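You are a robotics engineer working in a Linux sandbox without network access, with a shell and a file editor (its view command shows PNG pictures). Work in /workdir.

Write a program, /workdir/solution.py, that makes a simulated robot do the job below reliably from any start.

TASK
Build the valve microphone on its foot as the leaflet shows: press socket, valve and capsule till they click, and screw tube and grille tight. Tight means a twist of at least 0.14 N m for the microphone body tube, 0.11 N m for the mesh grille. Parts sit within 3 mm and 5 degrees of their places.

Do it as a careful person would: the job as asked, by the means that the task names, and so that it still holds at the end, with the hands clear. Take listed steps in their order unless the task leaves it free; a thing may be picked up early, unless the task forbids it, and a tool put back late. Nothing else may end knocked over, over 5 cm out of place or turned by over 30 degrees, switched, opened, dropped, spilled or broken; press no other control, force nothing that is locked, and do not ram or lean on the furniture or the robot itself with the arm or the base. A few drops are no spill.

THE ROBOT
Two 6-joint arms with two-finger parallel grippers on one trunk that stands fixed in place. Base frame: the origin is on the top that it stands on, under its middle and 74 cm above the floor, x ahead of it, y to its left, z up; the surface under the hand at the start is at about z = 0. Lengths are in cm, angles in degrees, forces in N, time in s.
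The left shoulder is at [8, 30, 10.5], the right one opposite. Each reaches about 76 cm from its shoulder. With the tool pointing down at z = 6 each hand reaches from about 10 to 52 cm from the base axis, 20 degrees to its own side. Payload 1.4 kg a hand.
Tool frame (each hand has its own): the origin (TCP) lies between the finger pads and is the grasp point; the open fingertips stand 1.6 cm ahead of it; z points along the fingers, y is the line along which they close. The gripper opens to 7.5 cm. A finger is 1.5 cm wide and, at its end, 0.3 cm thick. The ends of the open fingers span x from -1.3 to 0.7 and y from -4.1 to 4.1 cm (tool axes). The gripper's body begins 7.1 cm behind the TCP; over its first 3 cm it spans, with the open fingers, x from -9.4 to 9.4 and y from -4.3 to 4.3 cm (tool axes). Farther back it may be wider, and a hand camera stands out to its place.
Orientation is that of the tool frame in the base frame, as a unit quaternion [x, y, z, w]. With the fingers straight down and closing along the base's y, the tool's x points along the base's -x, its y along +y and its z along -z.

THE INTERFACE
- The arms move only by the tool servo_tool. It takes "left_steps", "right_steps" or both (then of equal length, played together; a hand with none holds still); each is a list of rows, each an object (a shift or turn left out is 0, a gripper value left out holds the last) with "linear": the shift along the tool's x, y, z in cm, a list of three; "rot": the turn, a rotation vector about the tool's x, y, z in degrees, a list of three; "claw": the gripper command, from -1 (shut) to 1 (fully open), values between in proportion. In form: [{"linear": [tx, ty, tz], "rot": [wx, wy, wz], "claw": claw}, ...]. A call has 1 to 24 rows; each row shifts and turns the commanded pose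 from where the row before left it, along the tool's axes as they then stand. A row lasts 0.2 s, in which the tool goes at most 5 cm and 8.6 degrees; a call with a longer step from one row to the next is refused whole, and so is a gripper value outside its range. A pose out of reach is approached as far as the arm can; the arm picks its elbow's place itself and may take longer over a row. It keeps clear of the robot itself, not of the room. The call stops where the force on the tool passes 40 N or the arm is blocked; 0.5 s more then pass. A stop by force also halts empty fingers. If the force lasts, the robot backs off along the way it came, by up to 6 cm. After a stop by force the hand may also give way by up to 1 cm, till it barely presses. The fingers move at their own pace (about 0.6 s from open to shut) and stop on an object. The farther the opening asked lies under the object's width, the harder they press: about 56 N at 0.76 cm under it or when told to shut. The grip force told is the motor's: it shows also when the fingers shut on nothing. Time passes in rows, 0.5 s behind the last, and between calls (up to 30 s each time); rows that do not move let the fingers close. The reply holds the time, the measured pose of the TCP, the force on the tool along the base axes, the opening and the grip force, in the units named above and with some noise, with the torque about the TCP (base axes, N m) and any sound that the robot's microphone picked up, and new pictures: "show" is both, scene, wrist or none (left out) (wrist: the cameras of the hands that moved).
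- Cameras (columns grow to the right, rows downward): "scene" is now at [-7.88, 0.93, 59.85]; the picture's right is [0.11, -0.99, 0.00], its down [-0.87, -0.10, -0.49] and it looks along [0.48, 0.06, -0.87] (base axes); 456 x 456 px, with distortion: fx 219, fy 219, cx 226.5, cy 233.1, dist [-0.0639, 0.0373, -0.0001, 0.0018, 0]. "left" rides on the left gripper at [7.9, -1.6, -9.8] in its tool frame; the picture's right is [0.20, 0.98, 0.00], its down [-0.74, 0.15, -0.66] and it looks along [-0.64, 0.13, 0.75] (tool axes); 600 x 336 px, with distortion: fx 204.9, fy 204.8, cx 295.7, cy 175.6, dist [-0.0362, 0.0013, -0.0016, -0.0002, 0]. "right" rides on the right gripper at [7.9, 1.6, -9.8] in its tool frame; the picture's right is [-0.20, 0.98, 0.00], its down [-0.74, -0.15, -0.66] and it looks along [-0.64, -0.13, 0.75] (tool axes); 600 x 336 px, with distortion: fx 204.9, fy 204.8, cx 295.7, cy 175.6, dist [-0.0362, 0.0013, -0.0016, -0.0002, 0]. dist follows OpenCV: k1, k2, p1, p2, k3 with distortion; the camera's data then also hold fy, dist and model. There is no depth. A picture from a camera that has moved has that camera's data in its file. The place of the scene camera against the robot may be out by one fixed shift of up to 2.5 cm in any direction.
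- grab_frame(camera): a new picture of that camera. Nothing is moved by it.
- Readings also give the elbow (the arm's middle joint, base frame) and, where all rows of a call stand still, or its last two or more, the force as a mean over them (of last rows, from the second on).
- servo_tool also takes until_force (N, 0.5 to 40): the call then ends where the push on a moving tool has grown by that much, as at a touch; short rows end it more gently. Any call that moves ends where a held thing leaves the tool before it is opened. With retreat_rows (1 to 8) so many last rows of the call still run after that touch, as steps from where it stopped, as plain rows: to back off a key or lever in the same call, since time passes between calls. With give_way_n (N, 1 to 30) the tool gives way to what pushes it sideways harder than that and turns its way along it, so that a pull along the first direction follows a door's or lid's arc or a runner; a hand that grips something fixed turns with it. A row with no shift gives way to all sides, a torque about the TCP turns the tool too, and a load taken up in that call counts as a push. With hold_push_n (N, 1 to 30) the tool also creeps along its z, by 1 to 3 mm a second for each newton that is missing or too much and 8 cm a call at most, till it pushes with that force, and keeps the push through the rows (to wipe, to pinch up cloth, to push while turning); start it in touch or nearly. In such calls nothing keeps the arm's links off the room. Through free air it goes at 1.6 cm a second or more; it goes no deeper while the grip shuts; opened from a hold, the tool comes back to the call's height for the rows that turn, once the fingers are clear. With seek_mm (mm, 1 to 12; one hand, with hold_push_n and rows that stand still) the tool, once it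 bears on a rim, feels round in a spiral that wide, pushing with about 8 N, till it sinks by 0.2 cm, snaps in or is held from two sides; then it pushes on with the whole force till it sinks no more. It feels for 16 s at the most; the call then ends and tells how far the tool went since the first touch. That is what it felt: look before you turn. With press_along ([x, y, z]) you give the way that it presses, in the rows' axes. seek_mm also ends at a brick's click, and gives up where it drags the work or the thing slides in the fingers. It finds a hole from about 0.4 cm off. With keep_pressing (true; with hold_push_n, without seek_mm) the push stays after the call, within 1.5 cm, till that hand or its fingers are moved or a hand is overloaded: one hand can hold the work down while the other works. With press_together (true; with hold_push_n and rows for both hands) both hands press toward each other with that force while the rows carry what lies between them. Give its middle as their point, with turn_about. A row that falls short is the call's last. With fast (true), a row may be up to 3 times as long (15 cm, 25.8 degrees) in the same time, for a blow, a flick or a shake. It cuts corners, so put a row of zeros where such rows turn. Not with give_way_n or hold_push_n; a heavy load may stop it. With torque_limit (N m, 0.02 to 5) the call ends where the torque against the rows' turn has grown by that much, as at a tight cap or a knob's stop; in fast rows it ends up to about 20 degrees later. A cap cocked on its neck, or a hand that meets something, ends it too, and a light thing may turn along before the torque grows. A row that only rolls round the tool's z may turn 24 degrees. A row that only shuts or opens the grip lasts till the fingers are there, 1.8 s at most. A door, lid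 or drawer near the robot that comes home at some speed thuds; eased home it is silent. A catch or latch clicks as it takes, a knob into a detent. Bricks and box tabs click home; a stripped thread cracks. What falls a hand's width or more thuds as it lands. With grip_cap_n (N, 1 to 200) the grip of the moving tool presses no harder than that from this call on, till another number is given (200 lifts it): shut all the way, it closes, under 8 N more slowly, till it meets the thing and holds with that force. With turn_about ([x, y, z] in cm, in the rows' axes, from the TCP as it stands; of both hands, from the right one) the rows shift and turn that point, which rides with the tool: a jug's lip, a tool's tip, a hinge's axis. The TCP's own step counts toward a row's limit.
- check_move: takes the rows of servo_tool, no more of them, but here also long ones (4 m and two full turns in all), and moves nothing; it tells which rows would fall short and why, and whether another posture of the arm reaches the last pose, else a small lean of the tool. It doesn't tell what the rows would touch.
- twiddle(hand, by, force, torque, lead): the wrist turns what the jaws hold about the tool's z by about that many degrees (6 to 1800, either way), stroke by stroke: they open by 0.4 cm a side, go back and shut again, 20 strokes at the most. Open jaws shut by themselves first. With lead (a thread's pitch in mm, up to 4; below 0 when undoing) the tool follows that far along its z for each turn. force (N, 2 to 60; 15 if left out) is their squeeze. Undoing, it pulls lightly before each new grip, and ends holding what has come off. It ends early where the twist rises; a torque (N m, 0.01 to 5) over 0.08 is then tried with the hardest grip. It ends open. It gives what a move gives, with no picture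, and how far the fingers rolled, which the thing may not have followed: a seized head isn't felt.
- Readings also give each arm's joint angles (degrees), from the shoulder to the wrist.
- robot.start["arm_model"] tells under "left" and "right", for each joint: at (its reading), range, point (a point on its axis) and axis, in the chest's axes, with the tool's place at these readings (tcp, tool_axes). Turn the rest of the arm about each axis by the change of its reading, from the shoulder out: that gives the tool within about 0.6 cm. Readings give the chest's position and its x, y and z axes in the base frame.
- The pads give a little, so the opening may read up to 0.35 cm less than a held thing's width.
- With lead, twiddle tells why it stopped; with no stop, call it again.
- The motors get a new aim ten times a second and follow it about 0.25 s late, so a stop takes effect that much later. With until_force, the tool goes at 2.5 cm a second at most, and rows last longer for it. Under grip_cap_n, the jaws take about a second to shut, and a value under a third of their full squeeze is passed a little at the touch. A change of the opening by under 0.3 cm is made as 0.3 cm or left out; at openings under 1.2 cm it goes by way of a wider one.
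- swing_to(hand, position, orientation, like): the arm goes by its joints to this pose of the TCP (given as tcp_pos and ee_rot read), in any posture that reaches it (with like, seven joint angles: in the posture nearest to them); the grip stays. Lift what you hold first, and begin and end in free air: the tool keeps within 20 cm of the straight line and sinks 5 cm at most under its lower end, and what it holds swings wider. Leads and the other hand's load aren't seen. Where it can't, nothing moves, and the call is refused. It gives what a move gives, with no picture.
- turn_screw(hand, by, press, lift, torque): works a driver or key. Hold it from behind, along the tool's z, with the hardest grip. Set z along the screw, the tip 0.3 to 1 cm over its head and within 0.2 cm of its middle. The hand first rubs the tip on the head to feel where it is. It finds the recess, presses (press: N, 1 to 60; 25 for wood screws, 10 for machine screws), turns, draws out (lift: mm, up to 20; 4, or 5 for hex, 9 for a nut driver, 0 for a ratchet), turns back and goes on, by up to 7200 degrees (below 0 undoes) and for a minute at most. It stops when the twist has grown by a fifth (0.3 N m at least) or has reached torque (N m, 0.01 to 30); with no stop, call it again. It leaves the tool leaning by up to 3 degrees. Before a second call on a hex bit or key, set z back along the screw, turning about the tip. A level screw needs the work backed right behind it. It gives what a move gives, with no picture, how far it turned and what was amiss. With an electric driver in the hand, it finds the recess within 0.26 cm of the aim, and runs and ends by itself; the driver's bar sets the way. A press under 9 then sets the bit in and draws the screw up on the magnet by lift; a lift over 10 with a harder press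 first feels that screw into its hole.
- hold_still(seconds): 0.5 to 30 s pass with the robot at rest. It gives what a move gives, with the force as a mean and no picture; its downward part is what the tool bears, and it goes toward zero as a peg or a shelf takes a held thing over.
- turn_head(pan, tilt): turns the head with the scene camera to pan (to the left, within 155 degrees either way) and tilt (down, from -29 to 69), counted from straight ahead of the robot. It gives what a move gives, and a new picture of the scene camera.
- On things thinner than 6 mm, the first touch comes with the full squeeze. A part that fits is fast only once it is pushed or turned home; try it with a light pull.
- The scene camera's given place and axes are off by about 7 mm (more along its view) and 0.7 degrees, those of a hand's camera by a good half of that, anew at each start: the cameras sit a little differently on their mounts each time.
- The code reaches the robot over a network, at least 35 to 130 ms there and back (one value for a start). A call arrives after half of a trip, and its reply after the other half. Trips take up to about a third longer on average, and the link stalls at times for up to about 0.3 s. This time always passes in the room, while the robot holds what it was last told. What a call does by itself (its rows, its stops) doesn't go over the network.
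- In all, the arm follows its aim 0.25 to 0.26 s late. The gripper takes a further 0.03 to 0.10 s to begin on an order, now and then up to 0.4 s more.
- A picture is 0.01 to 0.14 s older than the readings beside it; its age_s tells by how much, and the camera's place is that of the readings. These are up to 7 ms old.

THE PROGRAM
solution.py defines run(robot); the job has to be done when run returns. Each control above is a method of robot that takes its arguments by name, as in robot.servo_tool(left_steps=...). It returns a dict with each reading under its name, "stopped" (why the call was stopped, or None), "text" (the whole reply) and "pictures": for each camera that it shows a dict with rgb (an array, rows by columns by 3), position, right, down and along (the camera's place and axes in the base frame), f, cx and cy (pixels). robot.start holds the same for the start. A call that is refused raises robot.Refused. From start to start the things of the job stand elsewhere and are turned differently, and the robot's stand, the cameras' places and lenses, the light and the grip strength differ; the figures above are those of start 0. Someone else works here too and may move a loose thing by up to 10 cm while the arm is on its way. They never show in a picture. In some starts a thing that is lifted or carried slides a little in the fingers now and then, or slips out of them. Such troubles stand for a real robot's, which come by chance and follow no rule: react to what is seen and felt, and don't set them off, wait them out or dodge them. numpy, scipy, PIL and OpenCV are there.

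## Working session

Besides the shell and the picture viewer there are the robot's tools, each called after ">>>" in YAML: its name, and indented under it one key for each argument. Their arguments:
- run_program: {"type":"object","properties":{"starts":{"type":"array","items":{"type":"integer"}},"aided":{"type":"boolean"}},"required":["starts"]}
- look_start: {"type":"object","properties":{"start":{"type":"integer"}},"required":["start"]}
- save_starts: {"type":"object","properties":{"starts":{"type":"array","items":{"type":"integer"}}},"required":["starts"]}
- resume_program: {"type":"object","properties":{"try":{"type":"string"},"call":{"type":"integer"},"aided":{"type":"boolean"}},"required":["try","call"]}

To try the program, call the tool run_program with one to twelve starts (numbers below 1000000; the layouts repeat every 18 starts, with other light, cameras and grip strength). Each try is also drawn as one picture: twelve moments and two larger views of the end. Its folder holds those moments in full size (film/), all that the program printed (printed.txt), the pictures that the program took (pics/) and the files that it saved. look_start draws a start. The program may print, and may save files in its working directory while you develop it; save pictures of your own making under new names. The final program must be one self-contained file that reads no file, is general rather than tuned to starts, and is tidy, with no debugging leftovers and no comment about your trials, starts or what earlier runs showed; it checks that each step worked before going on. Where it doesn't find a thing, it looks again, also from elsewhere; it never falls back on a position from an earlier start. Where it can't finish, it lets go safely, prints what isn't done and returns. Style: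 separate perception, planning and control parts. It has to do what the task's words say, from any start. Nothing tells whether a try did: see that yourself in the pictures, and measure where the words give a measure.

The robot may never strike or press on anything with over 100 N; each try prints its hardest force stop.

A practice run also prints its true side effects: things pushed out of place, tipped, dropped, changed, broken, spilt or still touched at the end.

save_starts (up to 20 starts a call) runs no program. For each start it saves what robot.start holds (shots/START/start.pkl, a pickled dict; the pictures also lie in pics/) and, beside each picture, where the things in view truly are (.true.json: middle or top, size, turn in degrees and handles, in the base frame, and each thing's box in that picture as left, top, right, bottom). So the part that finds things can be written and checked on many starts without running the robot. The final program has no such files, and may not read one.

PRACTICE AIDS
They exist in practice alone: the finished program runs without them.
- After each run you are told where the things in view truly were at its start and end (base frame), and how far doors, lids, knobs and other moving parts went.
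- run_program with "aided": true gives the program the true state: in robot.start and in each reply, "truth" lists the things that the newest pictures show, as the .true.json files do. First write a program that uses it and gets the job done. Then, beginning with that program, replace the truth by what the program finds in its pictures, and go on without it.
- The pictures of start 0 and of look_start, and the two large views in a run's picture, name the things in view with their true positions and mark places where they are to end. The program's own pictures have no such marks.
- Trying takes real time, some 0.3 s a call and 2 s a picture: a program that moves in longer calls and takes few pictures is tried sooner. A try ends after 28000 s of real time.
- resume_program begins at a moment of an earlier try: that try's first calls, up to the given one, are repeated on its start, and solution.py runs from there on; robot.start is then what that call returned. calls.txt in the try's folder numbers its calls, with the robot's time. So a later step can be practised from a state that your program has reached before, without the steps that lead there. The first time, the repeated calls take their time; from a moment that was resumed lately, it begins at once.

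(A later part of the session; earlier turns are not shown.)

```bash
cd /workdir/dev; python ins.py '0[23][16]_*' capsule | cut -c1-230 | awk '{c[$1]++; if (c[$1]<5) print}'; echo;  python ins.py '0[23][16]_*' transformer tube grille foam | cut -c1-200 | head -50
```

```text
_start1 caps i r24 521 off [-0.1  0. ] 2:13.9 0:13.1 5:12.8 14:12.8 19:12.8 21:12.8 24:12.7 29:12.7 33:12.7 37:12.7 1:12.8 0:12.7O SNAP -2:12.7 
_start1 caps p r16 537 off [0. 0.] -2:12.7O -4:12.7 12:12.7 15:12.7 20:12.7 21:12.7 27:12.7 30:12.7 35:12.7 37:12.7 
_start1 caps i r24 612 off [0.  0.1] -15:13.7 -16:13.1 -6:12.7 14:12.7 16:12.7 19:12.7 21:12.7 -1:12.7O -1:12.7 
_start1 caps p r16 632 off [0. 0.] 1:12.7 12:12.7 14:12.7 20:12.7 22:12.7 24:12.7 29:12.7 32:12.7 35:12.7 
_start2 caps i l24 526 off [-0.1 -0.1] 1:13.7 2:13.0 5:12.8 16:12.8 19:12.8 22:12.7 SNAP 1:12.7 -0:12.7O -3:12.7 
_start3 caps i l16 553 off [-0.1 -0.1] 2:13.9 3:13.2 6:12.9 15:12.8 19:12.8 22:12.8 26:12.8 31:12.8 35:12.8 37:12.8 3:12.9 0:12.9O -2:12.9 
_start3 caps p l16 564 off [-0.1  0. ] 37:12.8 3:12.9 0:12.9O -2:12.9 -3:12.9O -2:12.9 9:12.8 14:12.8/3 16:12.8/3 20:12.7 SNAP 3:12.7 
_start6 caps i r24 596 off [0. 0.] 2:14.0 1:13.3 6:12.9 10:12.8 13:12.8 18:12.8 21:12.8 SNAP 11:12.8 POP 2:12.9 -0:12.9O -2:12.9 
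start54 caps i r32 565 off [0. 0.] 0:13.6 2:13.1 7:13.0 15:13.0 18:13.0 20:13.0 24:13.0 29:13.0 33:13.0 !the right arm was stopped: stopped
start54 caps i r32 593 off [0. 0.] 2:13.5 2:13.0 15:13.0 18:13.0 22:13.0 24:13.0 29:13.0 34:13.0 !the right arm was stopped: stopped
start54 caps i r32 614 off [ 0.  -0.1] 1:13.5 2:13.2 6:13.0 15:13.0 20:13.0 21:13.0 25:13.0 30:13.0 32:13.0 !the right arm was stopped: stopped
start54 caps i r32 640 off [0.1 0.2] -4:13.6 -1:13.4 9:13.0 14:13.0 17:13.0 20:13.0 22:13.0 25:13.0 31:13.0 !the right arm was stopped: stopped
start58 caps i r40 598 off [0. 0.] 1:13.7 2:13.0 12:13.0 15:13.0 19:13.0 20:13.0 26:13.0 30:13.0 34:13.0 37:13.0 10:12.8O !the robot refused a call: row
start58 caps p l16 589 off [-15.4  15. ] -2:20.7/18 2:15.0 2:14.0 2:13.8 2:13.7 2:13.0 12:13.0 15:13.0 19:13.0 20:13.0 26:13.0 30:13.0 34:13.0 37:13.0 10:12.8O !the robot refused a call: row
start63 caps i l16 524 off [-0.1  0.1] 1:14.0 2:12.9 5:12.8 14:12.8 18:12.8 21:12.8 22:12.8 SNAP 29:12.7 6:12.7O -3:12.7 
start64 caps i l24 530 off [-0.1  0. ] 2:13.7 2:13.0 5:12.9 13:12.9 16:12.9 18:12.9 21:12.9 25:12.9 28:12.9 33:12.9 36:12.8 8:12.9 6:12.8O -2:12.9 
start64 caps p l16 546 off [0. 0.] -2:12.9O -2:12.9 8:12.8 12:12.8/4 16:12.8/4 20:12.8/4 23:12.8/3 27:12.8/3 30:12.7 SNAP 34:12.7 

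_start1 tran i l8 53 off [-0.1  0. ] 1:4.4 0:3.9 4:3.2 -0:3.2O -3:3.2 
_start1 tube i r32 246 off [0.1 0.1] -0:4.3 0:3.9 0:3.9O 1:3.9 
_start1 gril i r24 999 off [0.1 0. ] 3:13.6 2:13.3 -0:13.3O -2:13.3 
_start1 foam i l32 1268 off [-0.1  0. ] 3:17.9 -1:16.9 3:15.3 3:13.8 -2:13.8O -2:13.8 
_start2 tran i l8 46 off [0. 0.] -1:4.4 2:3.9 4:3.2 0:3.2O -2:3.2 
_start2 tube i r40 254 off [0.  0.1] 1:4.5 0:4.3 6:3.9 -2:3.9O -3:3.9 
_start2 gril i l24 582 off [-0.1 -0.1] 1:13.7 3:13.3 -1:13.3O -3:13.3 
_start2 foam i r40 895 off [0. 0.] -3:17.9 -2:17.6 2:15.3 5:13.8 -4:13.8O -2:13.8 
_start3 tran i l8 51 off [0.  0.1] -0:4.6 1:4.0 3:3.2 0:3.2O -2:3.2 
_start3 tube i r80 266 off [0.1 0.1] -4:4.4 0:3.9 -1:3.9O -2:3.9 
_start3 gril i r32 617 off [0. 0.] -2:13.6 6:13.3 -2:13.3O -2:13.3 
_start3 foam i l32 883 off [-0.2 -0.1] 2:17.8 1:16.8 4:16.2/3 3:15.3/5 3:14.3/6 6:13.8/5 0:13.8O -2:13.8 
_start6 tran i l8 44 off [-0.2 -0.2] -0:5.8 1:4.7 0:4.6 2:4.4 -3:4.6 1:4.3 -2:4.5 !the tube is not where it
_start6 tran i l8 54 off [0. 0.] -0:4.5 0:4.4 5:3.2 -0:3.2O -2:3.2 
_start6 tube i l72 309 off [0.2 0.1] -2:4.4 1:3.9 -1:3.9O -1:3.9 
_start6 gril i r24 641 off [0.  0.1] 2:13.5 2:13.3 0:13.3O -4:13.3 
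_start6 foam i l32 914 off [-0.1  0. ] 1:17.9 2:16.9 3:16.1 3:14.7 4:13.8 -1:13.8O -3:13.8 
_start8 tran i l8 43 off [0. 0.] 3:4.4 1:3.9 4:3.2 -0:3.2O -2:3.2 
start54 tran i l8 52 off [0. 0.] 0:4.4 1:4.0 3:3.2 -2:3.2O -2:3.2 
start54 tube i r32 270 off [0.1 0.2] -2:4.3 -3:4.8 1:3.9 -1:3.9O 1:3.9 
start58 tran i l-0 64 off [ 0.1 -0.2] -2:4.7 -1:4.3 0:3.6 5:3.2 -1:3.2O -2:3.2 
start58 tube i l24 301 off [0.1 0. ] -0:4.4 -0:4.1 6:3.9 0:3.9O 1:3.9 
start59 tran i l8 45 off [0. 0.] 1:4.4 1:3.8 4:3.2 0:3.2O -2:3.2 
start61 tran i l16 57 off [0. 0.] -1:4.3 1:4.1 3:3.2 -1:3.2O -2:3.2 
start62 tran i l8 72 off [0. 0.] 1:4.3 1:3.9 3:3.2 -1:3.2O -3:3.2 
start63 tran i l0 46 off [ 0.2 -0.1] -2:5.7 !the tube is not where it
start63 tran i l0 57 off [ 0.  -0.1] 1:4.4 1:3.6 5:3.2 -0:3.2O -2:3.2 
start63 tube i r56 243 off [0. 0.] -2:4.4 -1:4.0 6:3.9 0:3.9O -2:3.9 
start63 gril i l24 589 off [ 0.  -0.1] -3:13.6 -1:13.3 -2:13.3O -4:13.3 
start63 foam i l32 861 off [-0.3 -0.1] 3:17.9/3 2:16.9 4:16.1/4 2:15.3/4 2:14.3/4 6:13.8/5 0:13.8O -2:13.8 
start64 tran i l24 50 off [-0.1  0.1] 1:4.3/3 1:3.8/3 2:3.2 1:3.2O -3:3.2 
start64 tube i r40 252 off [ 0.  -0.1] 0:4.4 3:3.9 -2:3.9O 2:3.9 
start64 gril i l32 600 off [0. 0.] 0:13.7 3:13.3 -2:13.3O -2:13.3 
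start64 foam i r40 916 off [-0.1  0. ] -3:18.0 -2:17.3 6:16.1 -0:15.0/6 5:14.0/5 -0:13.8O -2:13.8 
start69 tran i l-0 49 off [0. 0.] -1:4.6 -1:4.0 2:3.2 -1:3.2O -3:3.2 
```

```bash
cd /workdir; for s in 59 69 62; do echo == $s; grep -n "valve\| val" runs/031_start$s/steps.txt | cut -c1-190 | awk -F: '$1>20' | head -36; done
```

```text
== 59
55:  87  183.9   look 16 l foo .92/.59|gri .55/.63|cap .34/.65|val .96/.50 val err [-0.2   0.03  0.05] tilt 91/90 sense 5.6 0s
61:  95  208.6   look 18 r foo .84/.57|tub .66/.51|gri .64/.49 val err [-0.2   0.03  0.05] tilt 91/90 sense 5.6 0s
62:  97  211.9   look 19 r foo .84/.54|tub .71/.50|gri .50/.44 val err [-0.2   0.03  0.05] tilt 91/90 sense 5.6 0s
63: 102  218.1   look 20 r foo .86/.51|tub .68/.49|gri .28/.46 val err [-0.2   0.03  0.05] tilt 91/90 sense 5.6 0s
73: 122  245.5   look 24 r foo .85/.56|tub .78/.43|gri .51/.48|val .69/.35 val err [-0.18  0.04 -0.02] tilt 90/90 sense 5.6 0s
76: 122  245.5 > take valve
77: 122  245.5 > close_in valve right score -1.7 pitch -104 open 4.05
78: 126  261.1   look 25 r tub .90/.51|val .93/.41 val err [-0.18 -0.04  0.  ] tilt 90/90 sense 8.6 1s
79: 127  262.7   look 26 r tub .90/.53|val .91/.38 val err [-0.2  -0.04  0.01] tilt 90/90 sense 11.6 0s
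80: 132  269.1   look 27 r tub .84/.58|val .91/.35 val err [-0.18 -0.07  0.01] tilt 90/90 sense 12.0 0s
81: 137  274.9   look 28 r tub .73/.58|val .91/.35 val err [-0.17 -0.09  0.05] tilt 89/90 sense 12.0 0s
83: 141  281.1   look 29 r tub .79/.52|val* .91/.35 val err [-0.12 -0.02  0.  ] tilt 87/90 sense 12.0 0s
85: 141  281.1 > lay_down valve
86: 141  281.1 > carry valve
88: 146  293.3   look 30 r gri .77/.42|val* .82/.32 val err [-0.04  0.11  0.1 ] tilt 89/94 sense 12.0 0s
89: 148  296.1   look 31 r gri .77/.38|val* .78/.33 val err [-0.07  0.12  0.05] tilt 90/95 sense 12.0 0s
90: 152  300.9 > let_go valve
91: 155  305.3   look 32 r gri .79/.41|val .75/.31 val err [-0.06  0.14 -0.1 ] tilt 90/90 sense 12.0 0s
94: 155  305.3 > take valve
95: 155  305.3 > close_in valve right score -0.8 pitch 48 open 4.05
96: 161  323.4   look 33 r gri .66/.37|val .81/.29 val err [-0.01  0.15 -0.1 ] tilt 90/90 sense 12.0 0s
97: 162  324.8   look 34 r tub .93/.52|gri .65/.37|val .84/.30 val err [ 0.01  0.16 -0.11] tilt 90/90 sense 12.0 0s
98: 164  327.8   look 35 r tub .89/.53|val .83/.32 val err [ 0.01  0.18 -0.12] tilt 90/90 sense 12.0 0s
99: 169  333.8   look 36 r tub .91/.53|val .84/.30 val err [ 0.03  0.19 -0.12] tilt 90/90 sense 12.0 0s
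101: 176  343.1   look 37 r tub .90/.50|val* .85/.37 val err [-0.02  0.13 -0.14] tilt 87/89 sense 12.0 0s
103: 176  343.1 > carry valve
105: 181  359.2 > insert valve
106: 181  359.2 > line_up valve
107: 182  360.0   look 38 r foo .80/.53|val* -.55/.42 val err [-0.08 -0.15 -0.14] tilt 16/3 sense 12.0 1s CHANGED valve [-0.28 -0.53 -0.05] err [-0.08 -0.15 -0.14] tilt 16/3
108: 185  365.1   look 39 r foo .93/.51|foa .91/.73|val* .64/.41 val err [-0.06 -0.18 -0.05] tilt 1/20 sense 12.0 0s
119: 197  382.8   look 40 r foo .87/.48|foa .87/.74|val* .64/.23 val err [ 0.25  0.25 -0.78] tilt 4/63 sense 12.0 0s
120: 197  382.8 > let_go valve
121: 200  389.0   look 41 r val -.59/.15 val  sense 0.0 1s CHANGED valve lost 
122: 200  389.0 TROUBLE valve the valve is not where it was
123: 202  392.6 > find valve
124: 207  406.8   look 42 r foo .97/.56|foa .99/.77|cap .90/.42 val  sense 0.0 0s
== 69
56:  95  184.8   look 17 l foo .98/.57|tub .87/.44|foa .96/.77|gri .59/.56|cap .94/.50|val .90/.37 val err [ 0.12  0.12 -0.03] tilt 90/90 sense 12.0 0s
59:  95  184.8 > take valve
60:  95  184.8 > close_in valve left score -0.9 pitch 112 open 4.05
61:  99  196.1   look 18 l foo .82/.41|tub .90/.40|foa .94/.77|gri .63/.57|val .97/.43 val err [ 0.14  0.08 -0.03] tilt 90/90 sense 12.0 1s
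62: 100  197.6   look 19 l foo .83/.42|tub .92/.43|foa .92/.77|gri .67/.55|val .97/.44 val err [ 0.14  0.06 -0.03] tilt 90/90 sense 12.0 0s
63: 103  201.4   look 20 l foo .86/.42|tub .70/.39|foa .75/.81|gri .61/.59|val .99/.45 val err [ 0.15  0.05 -0.04] tilt 90/90 sense 12.0 0s
64: 106  204.9   look 21 l foo .85/.43|tub .78/.37|gri .57/.56|val .98/.42 val err [ 0.17  0.05 -0.05] tilt 90/90 sense 12.0 0s
66: 109  210.0   look 22 l foo .82/.43|tub .71/.34|foa .91/.80|gri .61/.57|val* .98/.42 val err [ 0.06  0.02 -0.04] tilt 90/90 sense 12.0 0s
68: 109  210.0 > lay_down valve
69: 109  210.0 > carry valve
71: 113  220.3   look 23 l tub .45/.09|gri .70/.51|val* .92/.46 val err [ 0.04 -0.04  0.  ] tilt 90/90 sense 12.0 1s CHANGED tube lost 
72: 113  220.3 TROUBLE valve the tube is not where it was
73: 113  220.3 > lay_down valve
74: 113  220.3 > carry valve
76: 115  227.6   look 24 l gri .50/.50|val* .92/.43 val err [-0.05  0.08  0.06] tilt 91/92 sense 12.0 0s
77: 120  232.6   look 25 l gri .50/.52|val* .89/.45 val err [ 0.03  0.02 -0.02] tilt 90/90 sense 12.0 0s
78: 124  236.9 > let_go valve
79: 127  241.5   look 26 l gri .62/.54|val .97/.44 val err [ 0.02  0.04 -0.01] tilt 90/90 sense 12.0 0s
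83: 134  266.5   look 27 r foo .94/.57|gri .73/.54|cap .80/.60|val .95/.31 val err [-0.05  0.06  0.  ] tilt 90/90 sense 12.0 0s
85: 134  266.5 > take valve
86: 134  266.5 > close_in valve right score -0.8 pitch 48 open 4.05
87: 140  286.0   look 28 r tub .74/.50|foa .96/.79|gri .59/.48|val .87/.25 val err [-0.09  0.11  0.01] tilt 90/90 sense 12.0 1s
88: 141  287.5   look 29 r tub .75/.51|foa .98/.79|gri .60/.48|val .88/.26 val err [-0.1   0.13  0.  ] tilt 90/90 sense 12.0 0s
89: 143  290.4   look 30 r tub .74/.53|foa .85/.79|gri .63/.47|val .89/.24 val err [-0.08  0.13  0.  ] tilt 90/90 sense 12.0 0s
90: 145  292.9   look 31 r tub .71/.52|foa .92/.78|gri .64/.46|val .91/.25 val err [-0.05  0.13  0.01] tilt 90/90 sense 12.0 0s
92: 149  298.7   look 32 r tub .81/.54|foa .81/.76|gri .63/.48|val* .89/.38 val err [-0.13  0.16 -0.14] tilt 89/90 sense 12.0 0s
94: 149  298.7 > carry valve
96: 153  312.1 > insert valve
97: 153  312.1 > line_up valve
98: 154  312.8   look 33 r foo .78/.52|val* .16/.44 val err [ 0.08  0.13 -0.12] tilt 1/2 sense 12.0 0s
99: 160  321.4   look 34 r foo .84/.51|val* -.17/.40 val err [ 0.15  0.46 -1.52] tilt 6/1 sense 12.0 1s CHANGED valve [ 0.12  0.31 -1.45] err [ 0.15  0.46 -1.52] tilt 6/1
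100: 162  324.4   look 35 r foo .82/.52|val* .05/.19 val err [ 0.39  0.72 -0.5 ] tilt 6/7 sense 12.0 1s CHANGED valve [0.22 0.46 1.13] err [ 0.39  0.72 -0.5 ] tilt 6/7
101: 173  340.8   look 36 r foo .85/.52|tub .93/.50|val* -.08/.38 val err [ 0.37  0.66 -0.87] tilt 9/1 sense 12.0 1s
102: 188  363.9   look 37 r foo .78/.50|val* .17/.29 val err [ 0.68  1.2  -0.66] tilt 15/8 sense 12.0 1s
103: 196  376.4   look 38 r foo .78/.34|val* .56/.29 val err [ 0.68  1.3  -0.31] tilt 1/24 sense 12.0 0s
104: 198  379.1   look 39 r foo .76/.35|val* .56/.30 val err [ 0.65  1.23 -0.31] tilt 1/24 sense 12.0 0s
== 62
70: 106  223.0   look 23 l foo .96/.56|tub .93/.64|foa .99/.76|gri .54/.56|cap .30/.61|val .96/.41 val err [-0.01 -0.16 -0.03] tilt 90/90 sense 12.0 0s
73: 106  223.0 > take valve
74: 106  223.0 > close_in valve left score -2.2 pitch -93 open 4.949999999999999
75: 110  235.7   look 24 l foo .91/.56|val .96/.36 val err [-0.12 -0.05 -0.02] tilt 90/90 sense 12.0 1s
76: 111  237.2   look 25 l foo .90/.57|val .96/.39 val err [-0.14 -0.04 -0.02] tilt 90/90 sense 12.0 0s
77: 116  243.1   look 26 l foo .95/.55|val .96/.41 val err [-0.13 -0.05 -0.02] tilt 90/90 sense 12.0 0s
78: 121  248.6   look 27 l val .94/.40 val err [-0.13 -0.04 -0.01] tilt 90/90 sense 12.0 0s
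80: 126  255.8   look 28 l foo .87/.58|val* .96/.41 val err [-0.07 -0.04 -0.03] tilt 86/90 sense 12.0 0s
82: 126  255.8 > lay_down valve
83: 126  255.8 > carry valve
85: 129  261.8   look 29 l foo .94/.55|foa .99/.75|val* .85/.40 val err [-0.02 -0.04  0.09] tilt 90/95 sense 12.0 0s
86: 132  265.3   look 30 l foo .98/.57|foa .99/.71|val* .84/.37 val err [ 0.01 -0.04 -0.01] tilt 90/95 sense 12.0 0s
87: 136  269.8 > let_go valve
88: 139  273.6   look 31 l foo .92/.58|foa 1.00/.75|val .84/.43 val err [ 0.06 -0.16 -0.11] tilt 90/90 sense 12.0 0s
91: 139  273.6 > take valve
92: 139  273.6 > close_in valve left score -0.9 pitch 56 open 4.05
93: 145  290.4   look 32 l foo .88/.53|val .83/.34 val err [ 0.08 -0.2  -0.13] tilt 90/90 sense 12.0 0s
94: 146  291.7   look 33 l foo .85/.55|val .81/.36 val err [ 0.1  -0.2  -0.14] tilt 90/90 sense 12.0 0s
95: 148  294.2   look 34 l foo .93/.53|val .83/.34 val err [ 0.07 -0.21 -0.14] tilt 90/90 sense 12.0 0s
96: 150  296.5   look 35 l foo .93/.52|val .80/.35 val err [ 0.07 -0.18 -0.13] tilt 90/90 sense 12.0 0s
98: 153  301.7   look 36 l foo .87/.54|val* .79/.43 val err [ 0.02 -0.25 -0.88] tilt 87/90 sense 12.0 1s
100: 153  301.7 > carry valve
102: 157  315.6 > insert valve
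103: 157  315.6 > line_up valve
104: 158  316.4   look 37 l foo .71/.53|tub .43/.49|foa .97/.74|cap .76/.64|val* .48/.50 val err [ 0.13 -0.79 -0.28] tilt 0/4 sense 12.0 0s
105: 166  326.5   look 38 l foo .75/.54|foa .98/.75|cap .72/.61|val* .41/.52 val err [ 0.13 -0.78 -0.26] tilt 0/4 sense 12.0 0s
116: 178  342.8   look 39 l foo .77/.51|foa .99/.75|cap .64/.63|val* .47/.50 val err [ 0.09 -0.75 -0.32] tilt 1/3 sense 12.0 0s
117: 178  342.8 > let_go valve
118: 181  347.0   look 40 l foo .80/.48|foa .96/.76|gri .53/.55|cap .69/.60|val .73/.43 val err [ 0.27 -0.84 -0.26] tilt 2/0 sense 3.0 0s
121: 181  347.0 > press_home valve
122: 181  347.0 > close_in valve left score -0.7 pitch 8 open 0.9
123: 186  357.7   look 41 l foo .95/.55|tub .91/.64|foa .98/.77|gri .60/.53|cap .30/.60|val .20/.27 val err [ 5.07 -2.54 -7.03] tilt 91/0 sense 0.0 1s CHANGED valve [ 4.81 -1.71 -6.77] err [
124: 186  357.7 TROUBLE valve the valve is not where it was
125: 186  357.7 > inspect valve
126: 189  367.6   look 42 l foo .97/.52|val -.84/.08 val err [ 0.56  3.51 -4.73] tilt 171/0 sense 1.3 1s CHANGED valve [-4.51  6.05  2.31] err [ 0.56  3.51 -4.73] tilt 171/0 CHANGED valve [-
128: 189  367.6 > inspect valve
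```

```bash
cd /workdir; cat dev/src/e_find.py dev/src/e_scene.py | head -c 29500
```

```text
# ======================================================================================================
# Perception: searching for a part
# ======================================================================================================

TILTS = np.array([along(0 * Z, axis) for axis in [Z, -Z] + [heading(angle) for angle in range(0, 360, 15)]])
IN_HAND = np.array([0.2, 0.03, 0.2, 0.5, 4, 0.5])
ON_FOOT = np.array([0.2, 0.2, 0.3, 4, 4, 0])
PLACES_TRIED = 6


def is_lying(T):
    return bool(abs(T[2, 2]) < 0.6)


class Find(collections.namedtuple("Find", "score colour edges share local doubt")):
    """A pose for a part: how well colours and edges bear it out, and how much of it is in sight."""

    @property
    def sure(self):
        return self.share > 0.2 and self.edges > 0.27 and self.colour > (0.4 if self.edges < 0.42 else 0.1)

    @property
    def likely(self):
        return self.sure or (self.colour > 0.1 and self.edges > 0.35) or (self.colour > 0.6 and self.edges > 0.22)

    @property
    def refuted(self):
        return self.share > 0.3 and (self.edges < 0.14 or (self.colour < -0.05 and self.edges < 0.38))


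def best_of(finds):
    return max(finds, key=lambda find: (find.sure, find.score), default=None)


class Search:
    """Looks for one part in some canvases: first by colour over many poses, then by the edges of the best few."""

    def __init__(self, scene, part, canvases, frame=np.eye(4)):
        self.scene, self.part, self.solid, self.canvases, self.frame = scene, part, part.solid, canvases, frame
        self.half = Z * self.solid.length / 2
        self.extent = max(self.solid.radius, self.half[2]) + 0.5
        self.rng = np.random.default_rng(0)

    def weigh(self, poses, fineness):
        spacing = np.sqrt(self.solid.radius * self.solid.length) / fineness
        poses = self.frame @ poses @ self.part.squash
        return np.array([canvas.weigh(self.part.name, poses, spacing) for canvas in self.canvases])

    def judge(self, local, doubt, edges):
        each = self.weigh(local[None], 6)[..., 0]
        total, share = Weights(*each.sum(0)), (each[:, 2] / each[:, 3].clip(1e-9)).max()
        colour = total.evidence / max(total.most, 1e-9)
        T = self.frame @ local
        unusual = 0.5 * (T[2, 2] < -0.6) + 0.2 * (is_lying(T) and self.part.name not in ("tube", "valve"))
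        sight = np.sqrt(total.seen / (2 * self.solid.radius * self.solid.length))
        return Find((3 * colour + 10 * (edges - 0.25) - unusual) * sight, colour, edges, share, local, doubt)

    def fit(self, local, doubt):
        guess = Guess(local, self.part.spread(local, doubt), Guess(self.frame))
        item = Item(self.solid, guess, self.part.squash)
        sightings = [(canvas.view, item, canvas.blockers(self.part.name)) for canvas in self.canvases]
        edges = adjust(sightings, (6, 3, 2, 2))[item][0]
        find = self.judge(guess.local, doubt, edges)
        return find._replace(score=find.score - 0.02 * guess.steps @ guess.steps)

    def _with_twins(self, finds):
        """The best find, after the long parts have also been tried a little farther along and the other way round."""
        best = best_of(finds)
        if best and self.part.name in ("tube", "valve"):
            twins = [best.local @ pose(Z * shift) for shift in (-0.6, 0.6)]
            if not self.part.held:
                twins += [best.local @ pose(Z * (self.solid.length + shift), rot(180 * X)) for shift in (-0.6, 0, 0.6)]
            best = best_of([best] + [self.fit(twin, best.doubt) for twin in twins])
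        return best

    def in_hand(self, local):
        """The best pose between the fingers for a part that may have slid there."""
        twists = self.rng.normal(size=(300, 6)) * [0.6, 0, 0.7, 0, 10, 0] @ self.part.spread(local, np.ones(6)).T
        poses = np.array([nudged(local, twist) for twist in twists])
        ranked = poses[np.argsort(-self.weigh(poses, 4).sum(0)[0])[[0, 1, 2, 5, 9]]]
        return self._with_twins([self.fit(start, IN_HAND) for start in [local, *ranked]])

    def at_rest(self, around, within):
        """The best resting pose within so much of a place, or None."""
        spots, finds = self._spots(around, within), []
        if len(spots):
            poses = self._resting(spots)
            scores = np.where(self._free(poses), self.weigh(poses, 1.8).sum(0)[0], -np.inf)
            for share, candidates in self._candidates(poses, scores):
                if share < 0.6 and any(find.sure for find in finds):
                    break
                finds += [self.fit(T, self._doubt(T)) for T in map(self._polished, candidates)]
        best = self._with_twins(finds)
        return best_of([self.fit(T, ON_FOOT) for T in self.scene.places_on_foot(self.part)] + [best] * bool(best))

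    def _spots(self, around, within):
        """The few patches of places whose colour in the canvases speaks most for the part."""
        step = min(self.solid.radius / 2.5, 1.2)
        spots = around * [1, 1, 0] + np.mgrid[-within:within:step, -within:within:step, :1].reshape(3, -1).T
        spots = spots[self.scene.on_table(spots) & (norm((spots - around)[:, :2]) < within)]
        on_board = apply(inv(self.scene.board), spots) + Z
        spots = spots[(LEAFLET.distance(on_board) > 0) & (BESIDE_BOARD.distance(on_board) > -3)]
        votes = []
        for height in (min(self.solid.radius, self.half[2]), self.half[2]):
            points = spots + Z * (self.scene.ground(spots, self.part) + height)[:, None]
            votes.append(sum(canvas.evidence(self.part.name, points, self.solid.colours)[0]
                             * np.minimum(30 / norm(points - canvas.view.eye), 2) for canvas in self.canvases))
        votes, patches = np.max(votes, axis=0), []
        spots = spots[np.argsort(-votes)[:(votes > 0).sum()]]
        while len(spots) and len(patches) < PLACES_TRIED:
            near = norm(spots - spots[0]) < self.extent
            patches.append(spots[near][:45])
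            spots = spots[~near]
        return np.concatenate(patches or [spots])

    def _settled(self, poses, middles):
        """The poses with their middles over these places, let down till they rest on something."""
        rim = np.array([heading(angle) for angle in range(0, 360, 15)])
        hull = [Z * height + rim * radius for radius, low, high in self.solid.bulk for height in (low, high)]
        poses = poses.copy()
        poses[:, :3, 3] = middles - poses[:, :3, :3] @ self.half
        points = carried(poses, np.vstack(hull + [0 * Z]))
        poses[:, 2, 3] += (self.scene.ground(points, self.part) - points[..., 2]).max(1)
        return poses

    def _resting(self, spots):
        """The ways in which the part may rest at these places: standing, lying, or leaning over the board's edge."""
        tilts = {"foot": TILTS[:1], "transformer": np.delete(TILTS, 1, 0)}.get(self.part.name, TILTS)
        poses, middles = [np.tile(tilts, (len(spots), 1, 1))], [np.repeat(spots, len(tilts), 0)]
        on_board = apply(inv(self.scene.board), spots)
        for axis, lean in itertools.product((0, 1), (10, 20)):
            near = np.abs(np.abs(on_board[:, axis]) - BOARD_HALF[axis]) < self.solid.radius
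            outward = np.sign(on_board[near, axis, None]) * self.scene.board[:3, axis]
            poses.append(np.reshape([along(0 * Z, Z + way * np.tan(np.radians(lean))) for way in outward], (-1, 4, 4)))
            middles.append(spots[near])
        return self._settled(np.concatenate(poses), np.concatenate(middles))

    def _free(self, poses):
        middles, free = carried(poses, self.half[None])[:, 0], np.ones(len(poses), bool)
        for other in self.scene.standing():
            if self.part not in (other, other.bearer):
                free &= np.all([cylinder_distance(middles, *cylinder) > 0.1 for cylinder in other.cylinders()], axis=0)
        return free

    def _candidates(self, poses, scores):
        """Place by place: its score as a share of the best, and its best poses that stand, lean or lie either way."""
        middles, axes = carried(poses, self.half[None])[:, 0], poses[:, :3, 2]
        best, up = max(scores.max(), 0), axes[:, 2]
        for _ in range(PLACES_TRIED):
            if scores.max() <= 0.15 * best:
                return
            here = norm(middles - middles[scores.argmax()]) < self.extent
            lying, good = here & (np.abs(up) < 0.6), scores > 0.4 * scores.max()
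            way = axes @ axes[np.where(lying, scores, -np.inf).argmax()]
            kinds = (here & (up > 0.999), here & (up > 0.6) & (up < 0.999), here & (up < -0.6),
                     lying & (way > 0.7), lying & (way < -0.7), lying & (np.abs(way) < 0.7))
            yield scores.max() / best, [poses[kind][scores[kind].argmax()] for kind in kinds if (kind & good).any()]
            scores = np.where(here, -np.inf, scores)

    def _polished(self, T):
        """The best of some resting poses close to this one."""
        for spread in (1.0, 0.4):
            shifts, turns = self.rng.normal(size=(2, 30, 3)) * spread * (np.arange(30)[:, None] > 0)
            poses = np.array([pose(rotation=rot(turn * Z * 7 * is_lying(T))) @ T for turn in turns])
            poses = self._settled(poses, apply(T, self.half) + shifts * min(self.solid.radius / 4, 0.6))
            T = poses[self.weigh(poses, 3).sum(0)[0].argmax()]
        return T

    def _doubt(self, T):
        """How far a resting pose may be off, along and about the scene's axes."""
        rim = apply(T, self.half) + (self.solid.radius + 0.3) * np.array([X, Y, -X, -Y])
        flat = np.ptp(self.scene.ground(np.vstack([rim, apply(T, [0 * Z, 2 * self.half])]), self.part)) == 0
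        tilt = 0.4 if flat else 6
        return np.array([0.4, 0.4, 0.04 if flat else 0.3, tilt, tilt, 8 * is_lying(T)])
# ======================================================================================================
# Perception: where the board, the parts and the hands are
# ======================================================================================================

LARGEST_FIRST = ("foot", "tube", "foam", "grille", "socket", "capsule", "transformer", "valve")
UNREST_IN_HAND = np.array([0.05, 0.01, 0.05, 0.1, 0.7, 0.1])

Standing = collections.namedtuple("Standing", "offset height tilt")


def camera_pose(picture):
    axes = np.column_stack([picture["right"], picture["down"], picture["along"]])
    return pose(picture["position"], nearest_rotation(axes))


class Shot:
    """A picture, and how the hands stood when it was taken."""

    def __init__(self, camera, picture, hands):
        self.picture = picture
        self.hand = next((hand for hand in hands if hand.name == camera), None)
        self.stances = {hand: (hand.posture, hand.width) for hand in hands}


class Part:
    """A part of the kit. Its pose is kept in the frame of its bearer: a hand, the foot, or else the scene.

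    The valve's sense is the log odds that it is the way round that its pose says.
    """

    def __init__(self, name):
        self.name, self.solid, self.fit, self.done, self.edges = name, SOLIDS[name], FITS.get(name), False, 0
        self.local = self.bearer = self.covariance = self.unrest = self.last_seen = None
        self.given_up, self.sense = False, 0.0

    @property
    def held(self):
        return self.bearer is not None and not isinstance(self.bearer, Part)

    @property
    def known(self):
        return self.bearer.known if isinstance(self.bearer, Part) else self.local is not None

    @property
    def T(self):
        return self.bearer.T @ self.local if self.bearer else self.local

    @property
    def middle(self):
        return apply(self.T, Z * self.solid.length / 2)

    @property
    def squash(self):
        """How the fingers narrow the foam while they hold it, in its own axes."""
        squash = np.eye(4)
        if self.name == "foam" and self.held:
            squash[:3, :3] -= np.outer(*[self.local[1, :3]] * 2) * max(1 - self.bearer.width / 2 / self.solid.radius, 0)
        return squash

    def spread(self, local, sigmas):
        """Twists of so much along and about the bearer's axes, turning about the part's middle."""
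        twists = np.eye(6)
        twists[:3, 3:] = np.radians(cross_matrix(local[:3, 2] * self.solid.length / 2))
        return twists * sigmas

    def put(self, local, bearer, doubt, unrest=None):
        """Sets the pose, how far off it may be, and how far it may change from one look to the next."""
        if self.local is not None and bearer is self.bearer:
            local = pose(local[:3, 3], rot(turn_between(self.local[:3, 2], local[:3, 2])) @ self.local[:3, :3])
        self.local, self.bearer, self.edges = local, bearer, 0
        if unrest is None:
            unrest = UNREST_IN_HAND if self.held else np.divide(doubt, 6)
        self.covariance, self.unrest = (s @ s.T for s in (self.spread(local, doubt), self.spread(local, unrest)))

    def found(self, find):
        """Takes over a find. A valve that has barely moved is taken to be the same way round as before."""
        local = find.local
        if self.name == "valve" and self.known and not self.held:
            alike = local[:3, 2] @ self.T[:3, 2]
            if abs(alike) < 0.8 or norm(apply(local, Z * VALVE_MIDDLE) - self.middle) > 3:
                self.sense = 0.0
            elif alike < 0:
                local = local @ VALVE_REVERSED
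        self.put(local, self.bearer if self.held else None, find.doubt)

    def lose(self):
        self.last_seen, self.local, self.bearer, self.sense = self.middle, None, None, 0.0

    def cylinders(self):
        T = self.T
        return [(apply(T, Z * low), T[:3, 2], radius, high - low) for radius, low, high in self.solid.bulk]


class Scene:
    """What is known of the work place. Its frame is fixed to the board as the head's camera first shows it."""

    def __init__(self, hands):
        self.hands = hands
        self.parts = {name: Part(name) for name in SOLIDS}
        self.foot = self.parts["foot"]
        self.board, self.origin, self.head_error = pose(), np.zeros(3), np.zeros(6)
        self.canvas = None

    def standing(self):
        """The parts whose place is known and that are in no hand."""
        return [part for part in self.parts.values() if part.known and not part.held]

    def lost(self):
        return [self.parts[name] for name in LARGEST_FIRST if self.parts[name].local is None]

    def next_part(self):
        return next((self.parts[name] for name in FITS if not self.parts[name].done), None)

    def load_of(self, hand):
        return next((part for part in self.parts.values() if part.bearer is hand), None)

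    def on_table(self, points):
        """Whether the points lie over the table, in front of the robot's own feet."""
        x, y = np.moveaxis((points - self.origin)[..., :2], -1, 0)
        inside = (np.abs(apply(inv(self.board), points)[..., :2]) < TABLE_HALF).all(-1)
        return inside & (x > np.select([np.abs(y) < 7, np.abs(y) > 18], [6.5, 11.5], 0))

    def ground(self, points, part):
        """The height of what the part would rest on under each point: the table, the board or the foot's plate."""
        heights = BOARD_TOP * (np.abs(apply(inv(self.board), points))[..., :2] < BOARD_HALF[:2]).all(-1)
        if part is self.foot or not self.foot.known:
            return heights
        radii, tops = self.foot.solid.corners[3:1:-1].T
        plate = np.interp(norm((points - self.foot.T[:3, 3])[..., :2]), radii, tops, right=-9)
        return np.maximum(heights, plate + self.foot.T[2, 3])

    def places_on_foot(self, part):
        """Where the part would be if it is the next to go on and has landed on what is built."""
        if not self.foot.known or part is not self.next_part():
            return []
        return [self.foot.T @ pose(Z * height) for height in sorted({part.fit.seat, part.fit.rest, min(part.fit.mouths)})]

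    def on_foot(self, part):
        """How the part stands to the foot: how far beside its axis, how high and how tilted."""
        T = inv(self.foot.T) @ part.T
        return Standing(norm(T[:2, 3]), T[2, 3], angle_between(T[:3, 2], Z))

    def fix(self, part):
        """Notes that the part is home on the foot."""
        part.put(pose(Z * part.fit.seat), self.foot, np.array([0.04, 0.04, 0.08, 0.3, 0.3, 0]), np.zeros(6))
        part.done = True

    def find_board(self, shot):
        camera = Guess(camera_pose(shot.picture), np.diag([0.05, 0.05, 1.6, 0.7, 0.7, 0.05]))
        view = self._view(shot, camera)
        xs, ys = np.arange(0, 60, 0.5), np.arange(-55, 65, 0.5)
        ground = np.stack([*np.meshgrid(xs, ys, indexing="ij"), np.full((len(xs), len(ys)), BOARD_TOP)], -1)
        hue = blueness(view.colours(view.project(ground)))
        hidden = np.any([thing.hides(ground.reshape(-1, 3), view.eye) for thing in view.blockers], axis=0)
        seen = view.shows(ground) & ~hidden.reshape(hue.shape)
        votes = np.tanh(14 * (hue - np.percentile(hue[seen], 90) + 0.13)) * seen
        tried = []
        for yaw in range(-16, 17, 2):
            patch = np.stack([*np.mgrid[-20:20.1:0.5, -38:38.1:0.5]], -1) @ rot([0, 0, yaw])[:2, :2]
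            sums = cv2.filter2D(votes, -1, (np.abs(patch) < FELT_HALF[:2]).all(-1).astype(float),
                                borderType=cv2.BORDER_CONSTANT)
            tried.append((sums.max(), yaw, ground.reshape(-1, 3)[sums.argmax()] * [1, 1, 0]))
        score, yaw, middle = max(tried, key=lambda entry: entry[0])
        felt = Felt(Guess(pose(middle, rot([0, 0, yaw])), np.diag([2.0, 2, 0, 0, 0, 3])))
        support = adjust([(view, felt, view.blockers)], (14, 8, 4, 2))[felt][0]
        self.board, self.head_error = felt.guess.T, camera.spread @ camera.steps
        return support > 0.25

    def calibrate(self, shots):
        """Learns where each hand's camera sits from its fingers, then each arm's errors from the felt's outline."""
        for hand in self.hands:
            own = [shot for shot in shots if shot.hand is hand]
            self._find_mount(hand, own)
            hand.arm.covariance[12:18, 12:18] += np.diag([1.6, 1.6, 0, 0, 0, 0.9]) ** 2
            for shot in own:
                self.locate(shot)
        shifts = [hand.arm.forward(hand.arm.home) - hand.motors.forward(hand.arm.home) for hand in self.hands]
        self.origin = np.mean(shifts, axis=0)[:3, 3] * [1, 1, 0]

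    @staticmethod
    def _find_mount(hand, shots):
        spread = np.kron(np.eye(2), hand.mount[:3, :3]) @ np.diag([0.25, 0.25, 0.5, 0.25, 0.25, 0.25])
        tried = []
        for start in ((0, 0, 0), (0, 0, 1.5), (0, 0, -1.5), (0, 1.5, 0), (0, -1.5, 0), (1.5, 0, 0), (-1.5, 0, 0)):
            mount = Guess(hand.mount, spread)
            mount.move_to(np.r_[start, 0, 0, 0])
            sightings = [(View(shot.picture, mount), Fingers(Guess(pose()), shot.stances[hand][1]), []) for shot in shots]
            tried.append((sum(suit for suit, _ in adjust(sightings, (14, 8, 4, 2)).values()), mount.T))
        hand.mount = max(tried, key=lambda entry: entry[0])[1]

    def _view(self, shot, camera):
        """The view of a shot, with the robot's own parts as what may hide things."""
        view = View(shot.picture, camera)
        view.blockers = []
        for hand, (posture, width) in shot.stances.items():
            if hand is shot.hand:
                view.blockers.append(Fingers(camera.parent, width))
            else:
                middles, radii = hand.arm.balls(posture)
                fingers = apply(hand.arm.forward(posture), finger_points(width)[::3])
                view.blockers.append(Balls(np.vstack([middles[0], fingers]), np.r_[radii, 0 * fingers[:, 0]] + 1.0))
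        return view

    def view(self, shot, drift=0.1):
        """The view of a shot as the arm's errors, or the head's, are known now. The joints may have drifted since."""
        hand = shot.hand
        if hand is None:
            camera = nudged(camera_pose(shot.picture), self.head_error)
            return self._view(shot, Guess(camera, np.diag([3, 3, 3, 3, 3, 3]) * drift))
        posture = shot.stances[hand][0]
        root = root_of(hand.arm.covariance + np.diag(np.r_[[drift] * 6, [0] * 12, [drift / 5] * 3, [0] * 3]) ** 2)
        tool = Guess(hand.arm.forward(posture), hand.arm.error_twists(posture) @ root)
        tool.root = root
        return self._view(shot, Guess(hand.mount, FIXED, tool))

    def landmarks(self):
        return [Felt(Guess(self.board)), Item(RING, Guess(self.board @ pose(RING_PLACE)))]

    def locate(self, shot):
        """Learns the arm's errors from the felt's outline alone, starting from several guesses."""
        tried, rng = [], np.random.default_rng(0)
        for attempt in range(8):
            view, felt = self.view(shot), Felt(Guess(self.board))
            tool = view.guess.parent
            doubt = np.sqrt(np.trace(tool.covariance[3:, 3:]))
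            tool.move_to(rng.normal(size=len(tool.steps)) * (attempt > 0))
            suit, amount = adjust([(view, felt, view.blockers)], (40, 25, 14, 8, 4, 2) if doubt > 1.5 else (14, 8, 4, 2))[felt]
            tried.append((suit * amount - tool.steps @ tool.steps, tool))
            if suit > 0.5 and amount > 100:
                break
        score, tool = max(tried, key=lambda entry: entry[0])
        if score > 25:
            self._learn(shot.hand.arm, tool)
        return score

    @staticmethod
    def _learn(arm, tool):
        arm.set_errors(arm.errors + tool.root @ tool.steps)
        arm.covariance = tool.root @ tool.doubt @ tool.root.T

    def _fit(self, shot, reaches):
        """Fits the camera and the known parts to a shot: its view, an item for each part, and each item's support."""
        view, items = self.view(shot), {}
        guesses = {hand: Guess(hand.arm.forward(posture), np.diag([0.2, 0.2, 0.2, 0.6, 0.6, 0.6]))
                   for hand, (posture, _) in shot.stances.items()}
        guesses.update({shot.hand: view.guess.parent, None: None})
        for part in self.parts.values():
            if part.known:
                guesses[part] = Guess(part.local, root_of(part.covariance + part.unrest), guesses[part.bearer])
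                items[part] = Item(part.solid, guesses[part], part.squash)
        blockers = view.blockers + list(items.values())
        support = adjust([(view, item, blockers) for item in self.landmarks() + list(items.values())], reaches)
        return view, items, {part: support[item][0] for part, item in items.items()}

    def _canvas(self, view, items):
        canvas = Canvas(view, self)
        canvas.add("ring", self.landmarks()[1])
        for part, item in items.items():
            canvas.add(part.name, item)
        return canvas

    def canvas_of(self, shot):
        return self._canvas(*self._fit(shot, (4, 2))[:2])

    def seek(self, canvases):
        """Searches the canvases for the lost parts. A doubtful find is kept as the place to look at more closely."""
        for part in self.lost():
            find = Search(self, part, canvases).at_rest(self.board[:3, 3], 60)
            if find and find.sure:
                part.found(find)
                for canvas in canvases:
                    canvas.add(part.name, Item(part.solid, Guess(part.T)))
                self._orient(part, canvases)
            elif part.last_seen is None:
                part.last_seen = (find.local if find else self.board)[:3, 3]

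    @staticmethod
    def _orient(part, canvases):
        """Adds up what the canvases tell of the valve's way round. Turns it if they speak against it, and says so."""
        if part.name != "valve" or not part.known or part.held or part.done:
            return False
        part.sense = min(part.sense + sum(dome_odds(canvas, part.T) for canvas in canvases), 12)
        if part.sense > -1:
            return False
        part.sense = -part.sense
        part.put(part.local @ VALVE_REVERSED, None, np.array([0.3, 0.3, 0.1, 2, 2, 3]))
        return True

    def _check(self, part, item, edges, closely):
        """Checks that a part is where it was fitted, and searches for it if in doubt. Tells whether it has changed."""
        search = Search(self, part, [self.canvas], item.guess.parent.T if part.held else pose())
        here = search.judge(item.guess.local if part.held else item.guess.T, None, edges)
        steady = here.likely and not (part.held and edges < 0.8 * part.edges)
        if here.share < 0.3 or (steady and not closely):
            return False
        find = search.in_hand(part.local) if part.held else search.at_rest(item.middle, 3 if here.likely else 13)
        if find and (find.sure or (part.held and not find.refuted)) and find.score > 1.05 * here.score + 0.6:
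            part.found(find)
            return True
        if here.refuted and not (part.held and part.fit.grip):
            part.lose()
            return True
        return False

    def look(self, shot, closely=None):
        """Corrects the arm's errors and the parts' poses by one picture. Returns the parts that have changed place."""
        view, items, support = self._fit(shot, (8, 4, 2, 2))
        self.canvas, changed = self._canvas(view, items), []
        for part in (self.parts[name] for name in LARGEST_FIRST):
            if not part.known or part.done or (part.held and part.bearer is not shot.hand):
                continue
            large = part.solid.radius * view.focal[0] > 6.5 * norm(part.middle - view.eye)
            before = part.T
            if large and self._check(part, items[part], support[part], part is closely):
                if not part.known or norm(apply(part.T - before, [0 * Z, Z * part.solid.length])).max() > 1.2:
                    changed.append(part)
                view, items, support = self._fit(shot, (8, 4, 2, 2))
                self.canvas = self._canvas(view, items)
        if shot.hand:
            self._learn(shot.hand.arm, view.guess.parent)
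            for part, item in items.items():
                part.local, part.covariance, part.edges = item.guess.local, item.guess.covariance, support[part]
        return changed + [part for part in items if self._orient(part, [self.canvas])]
```

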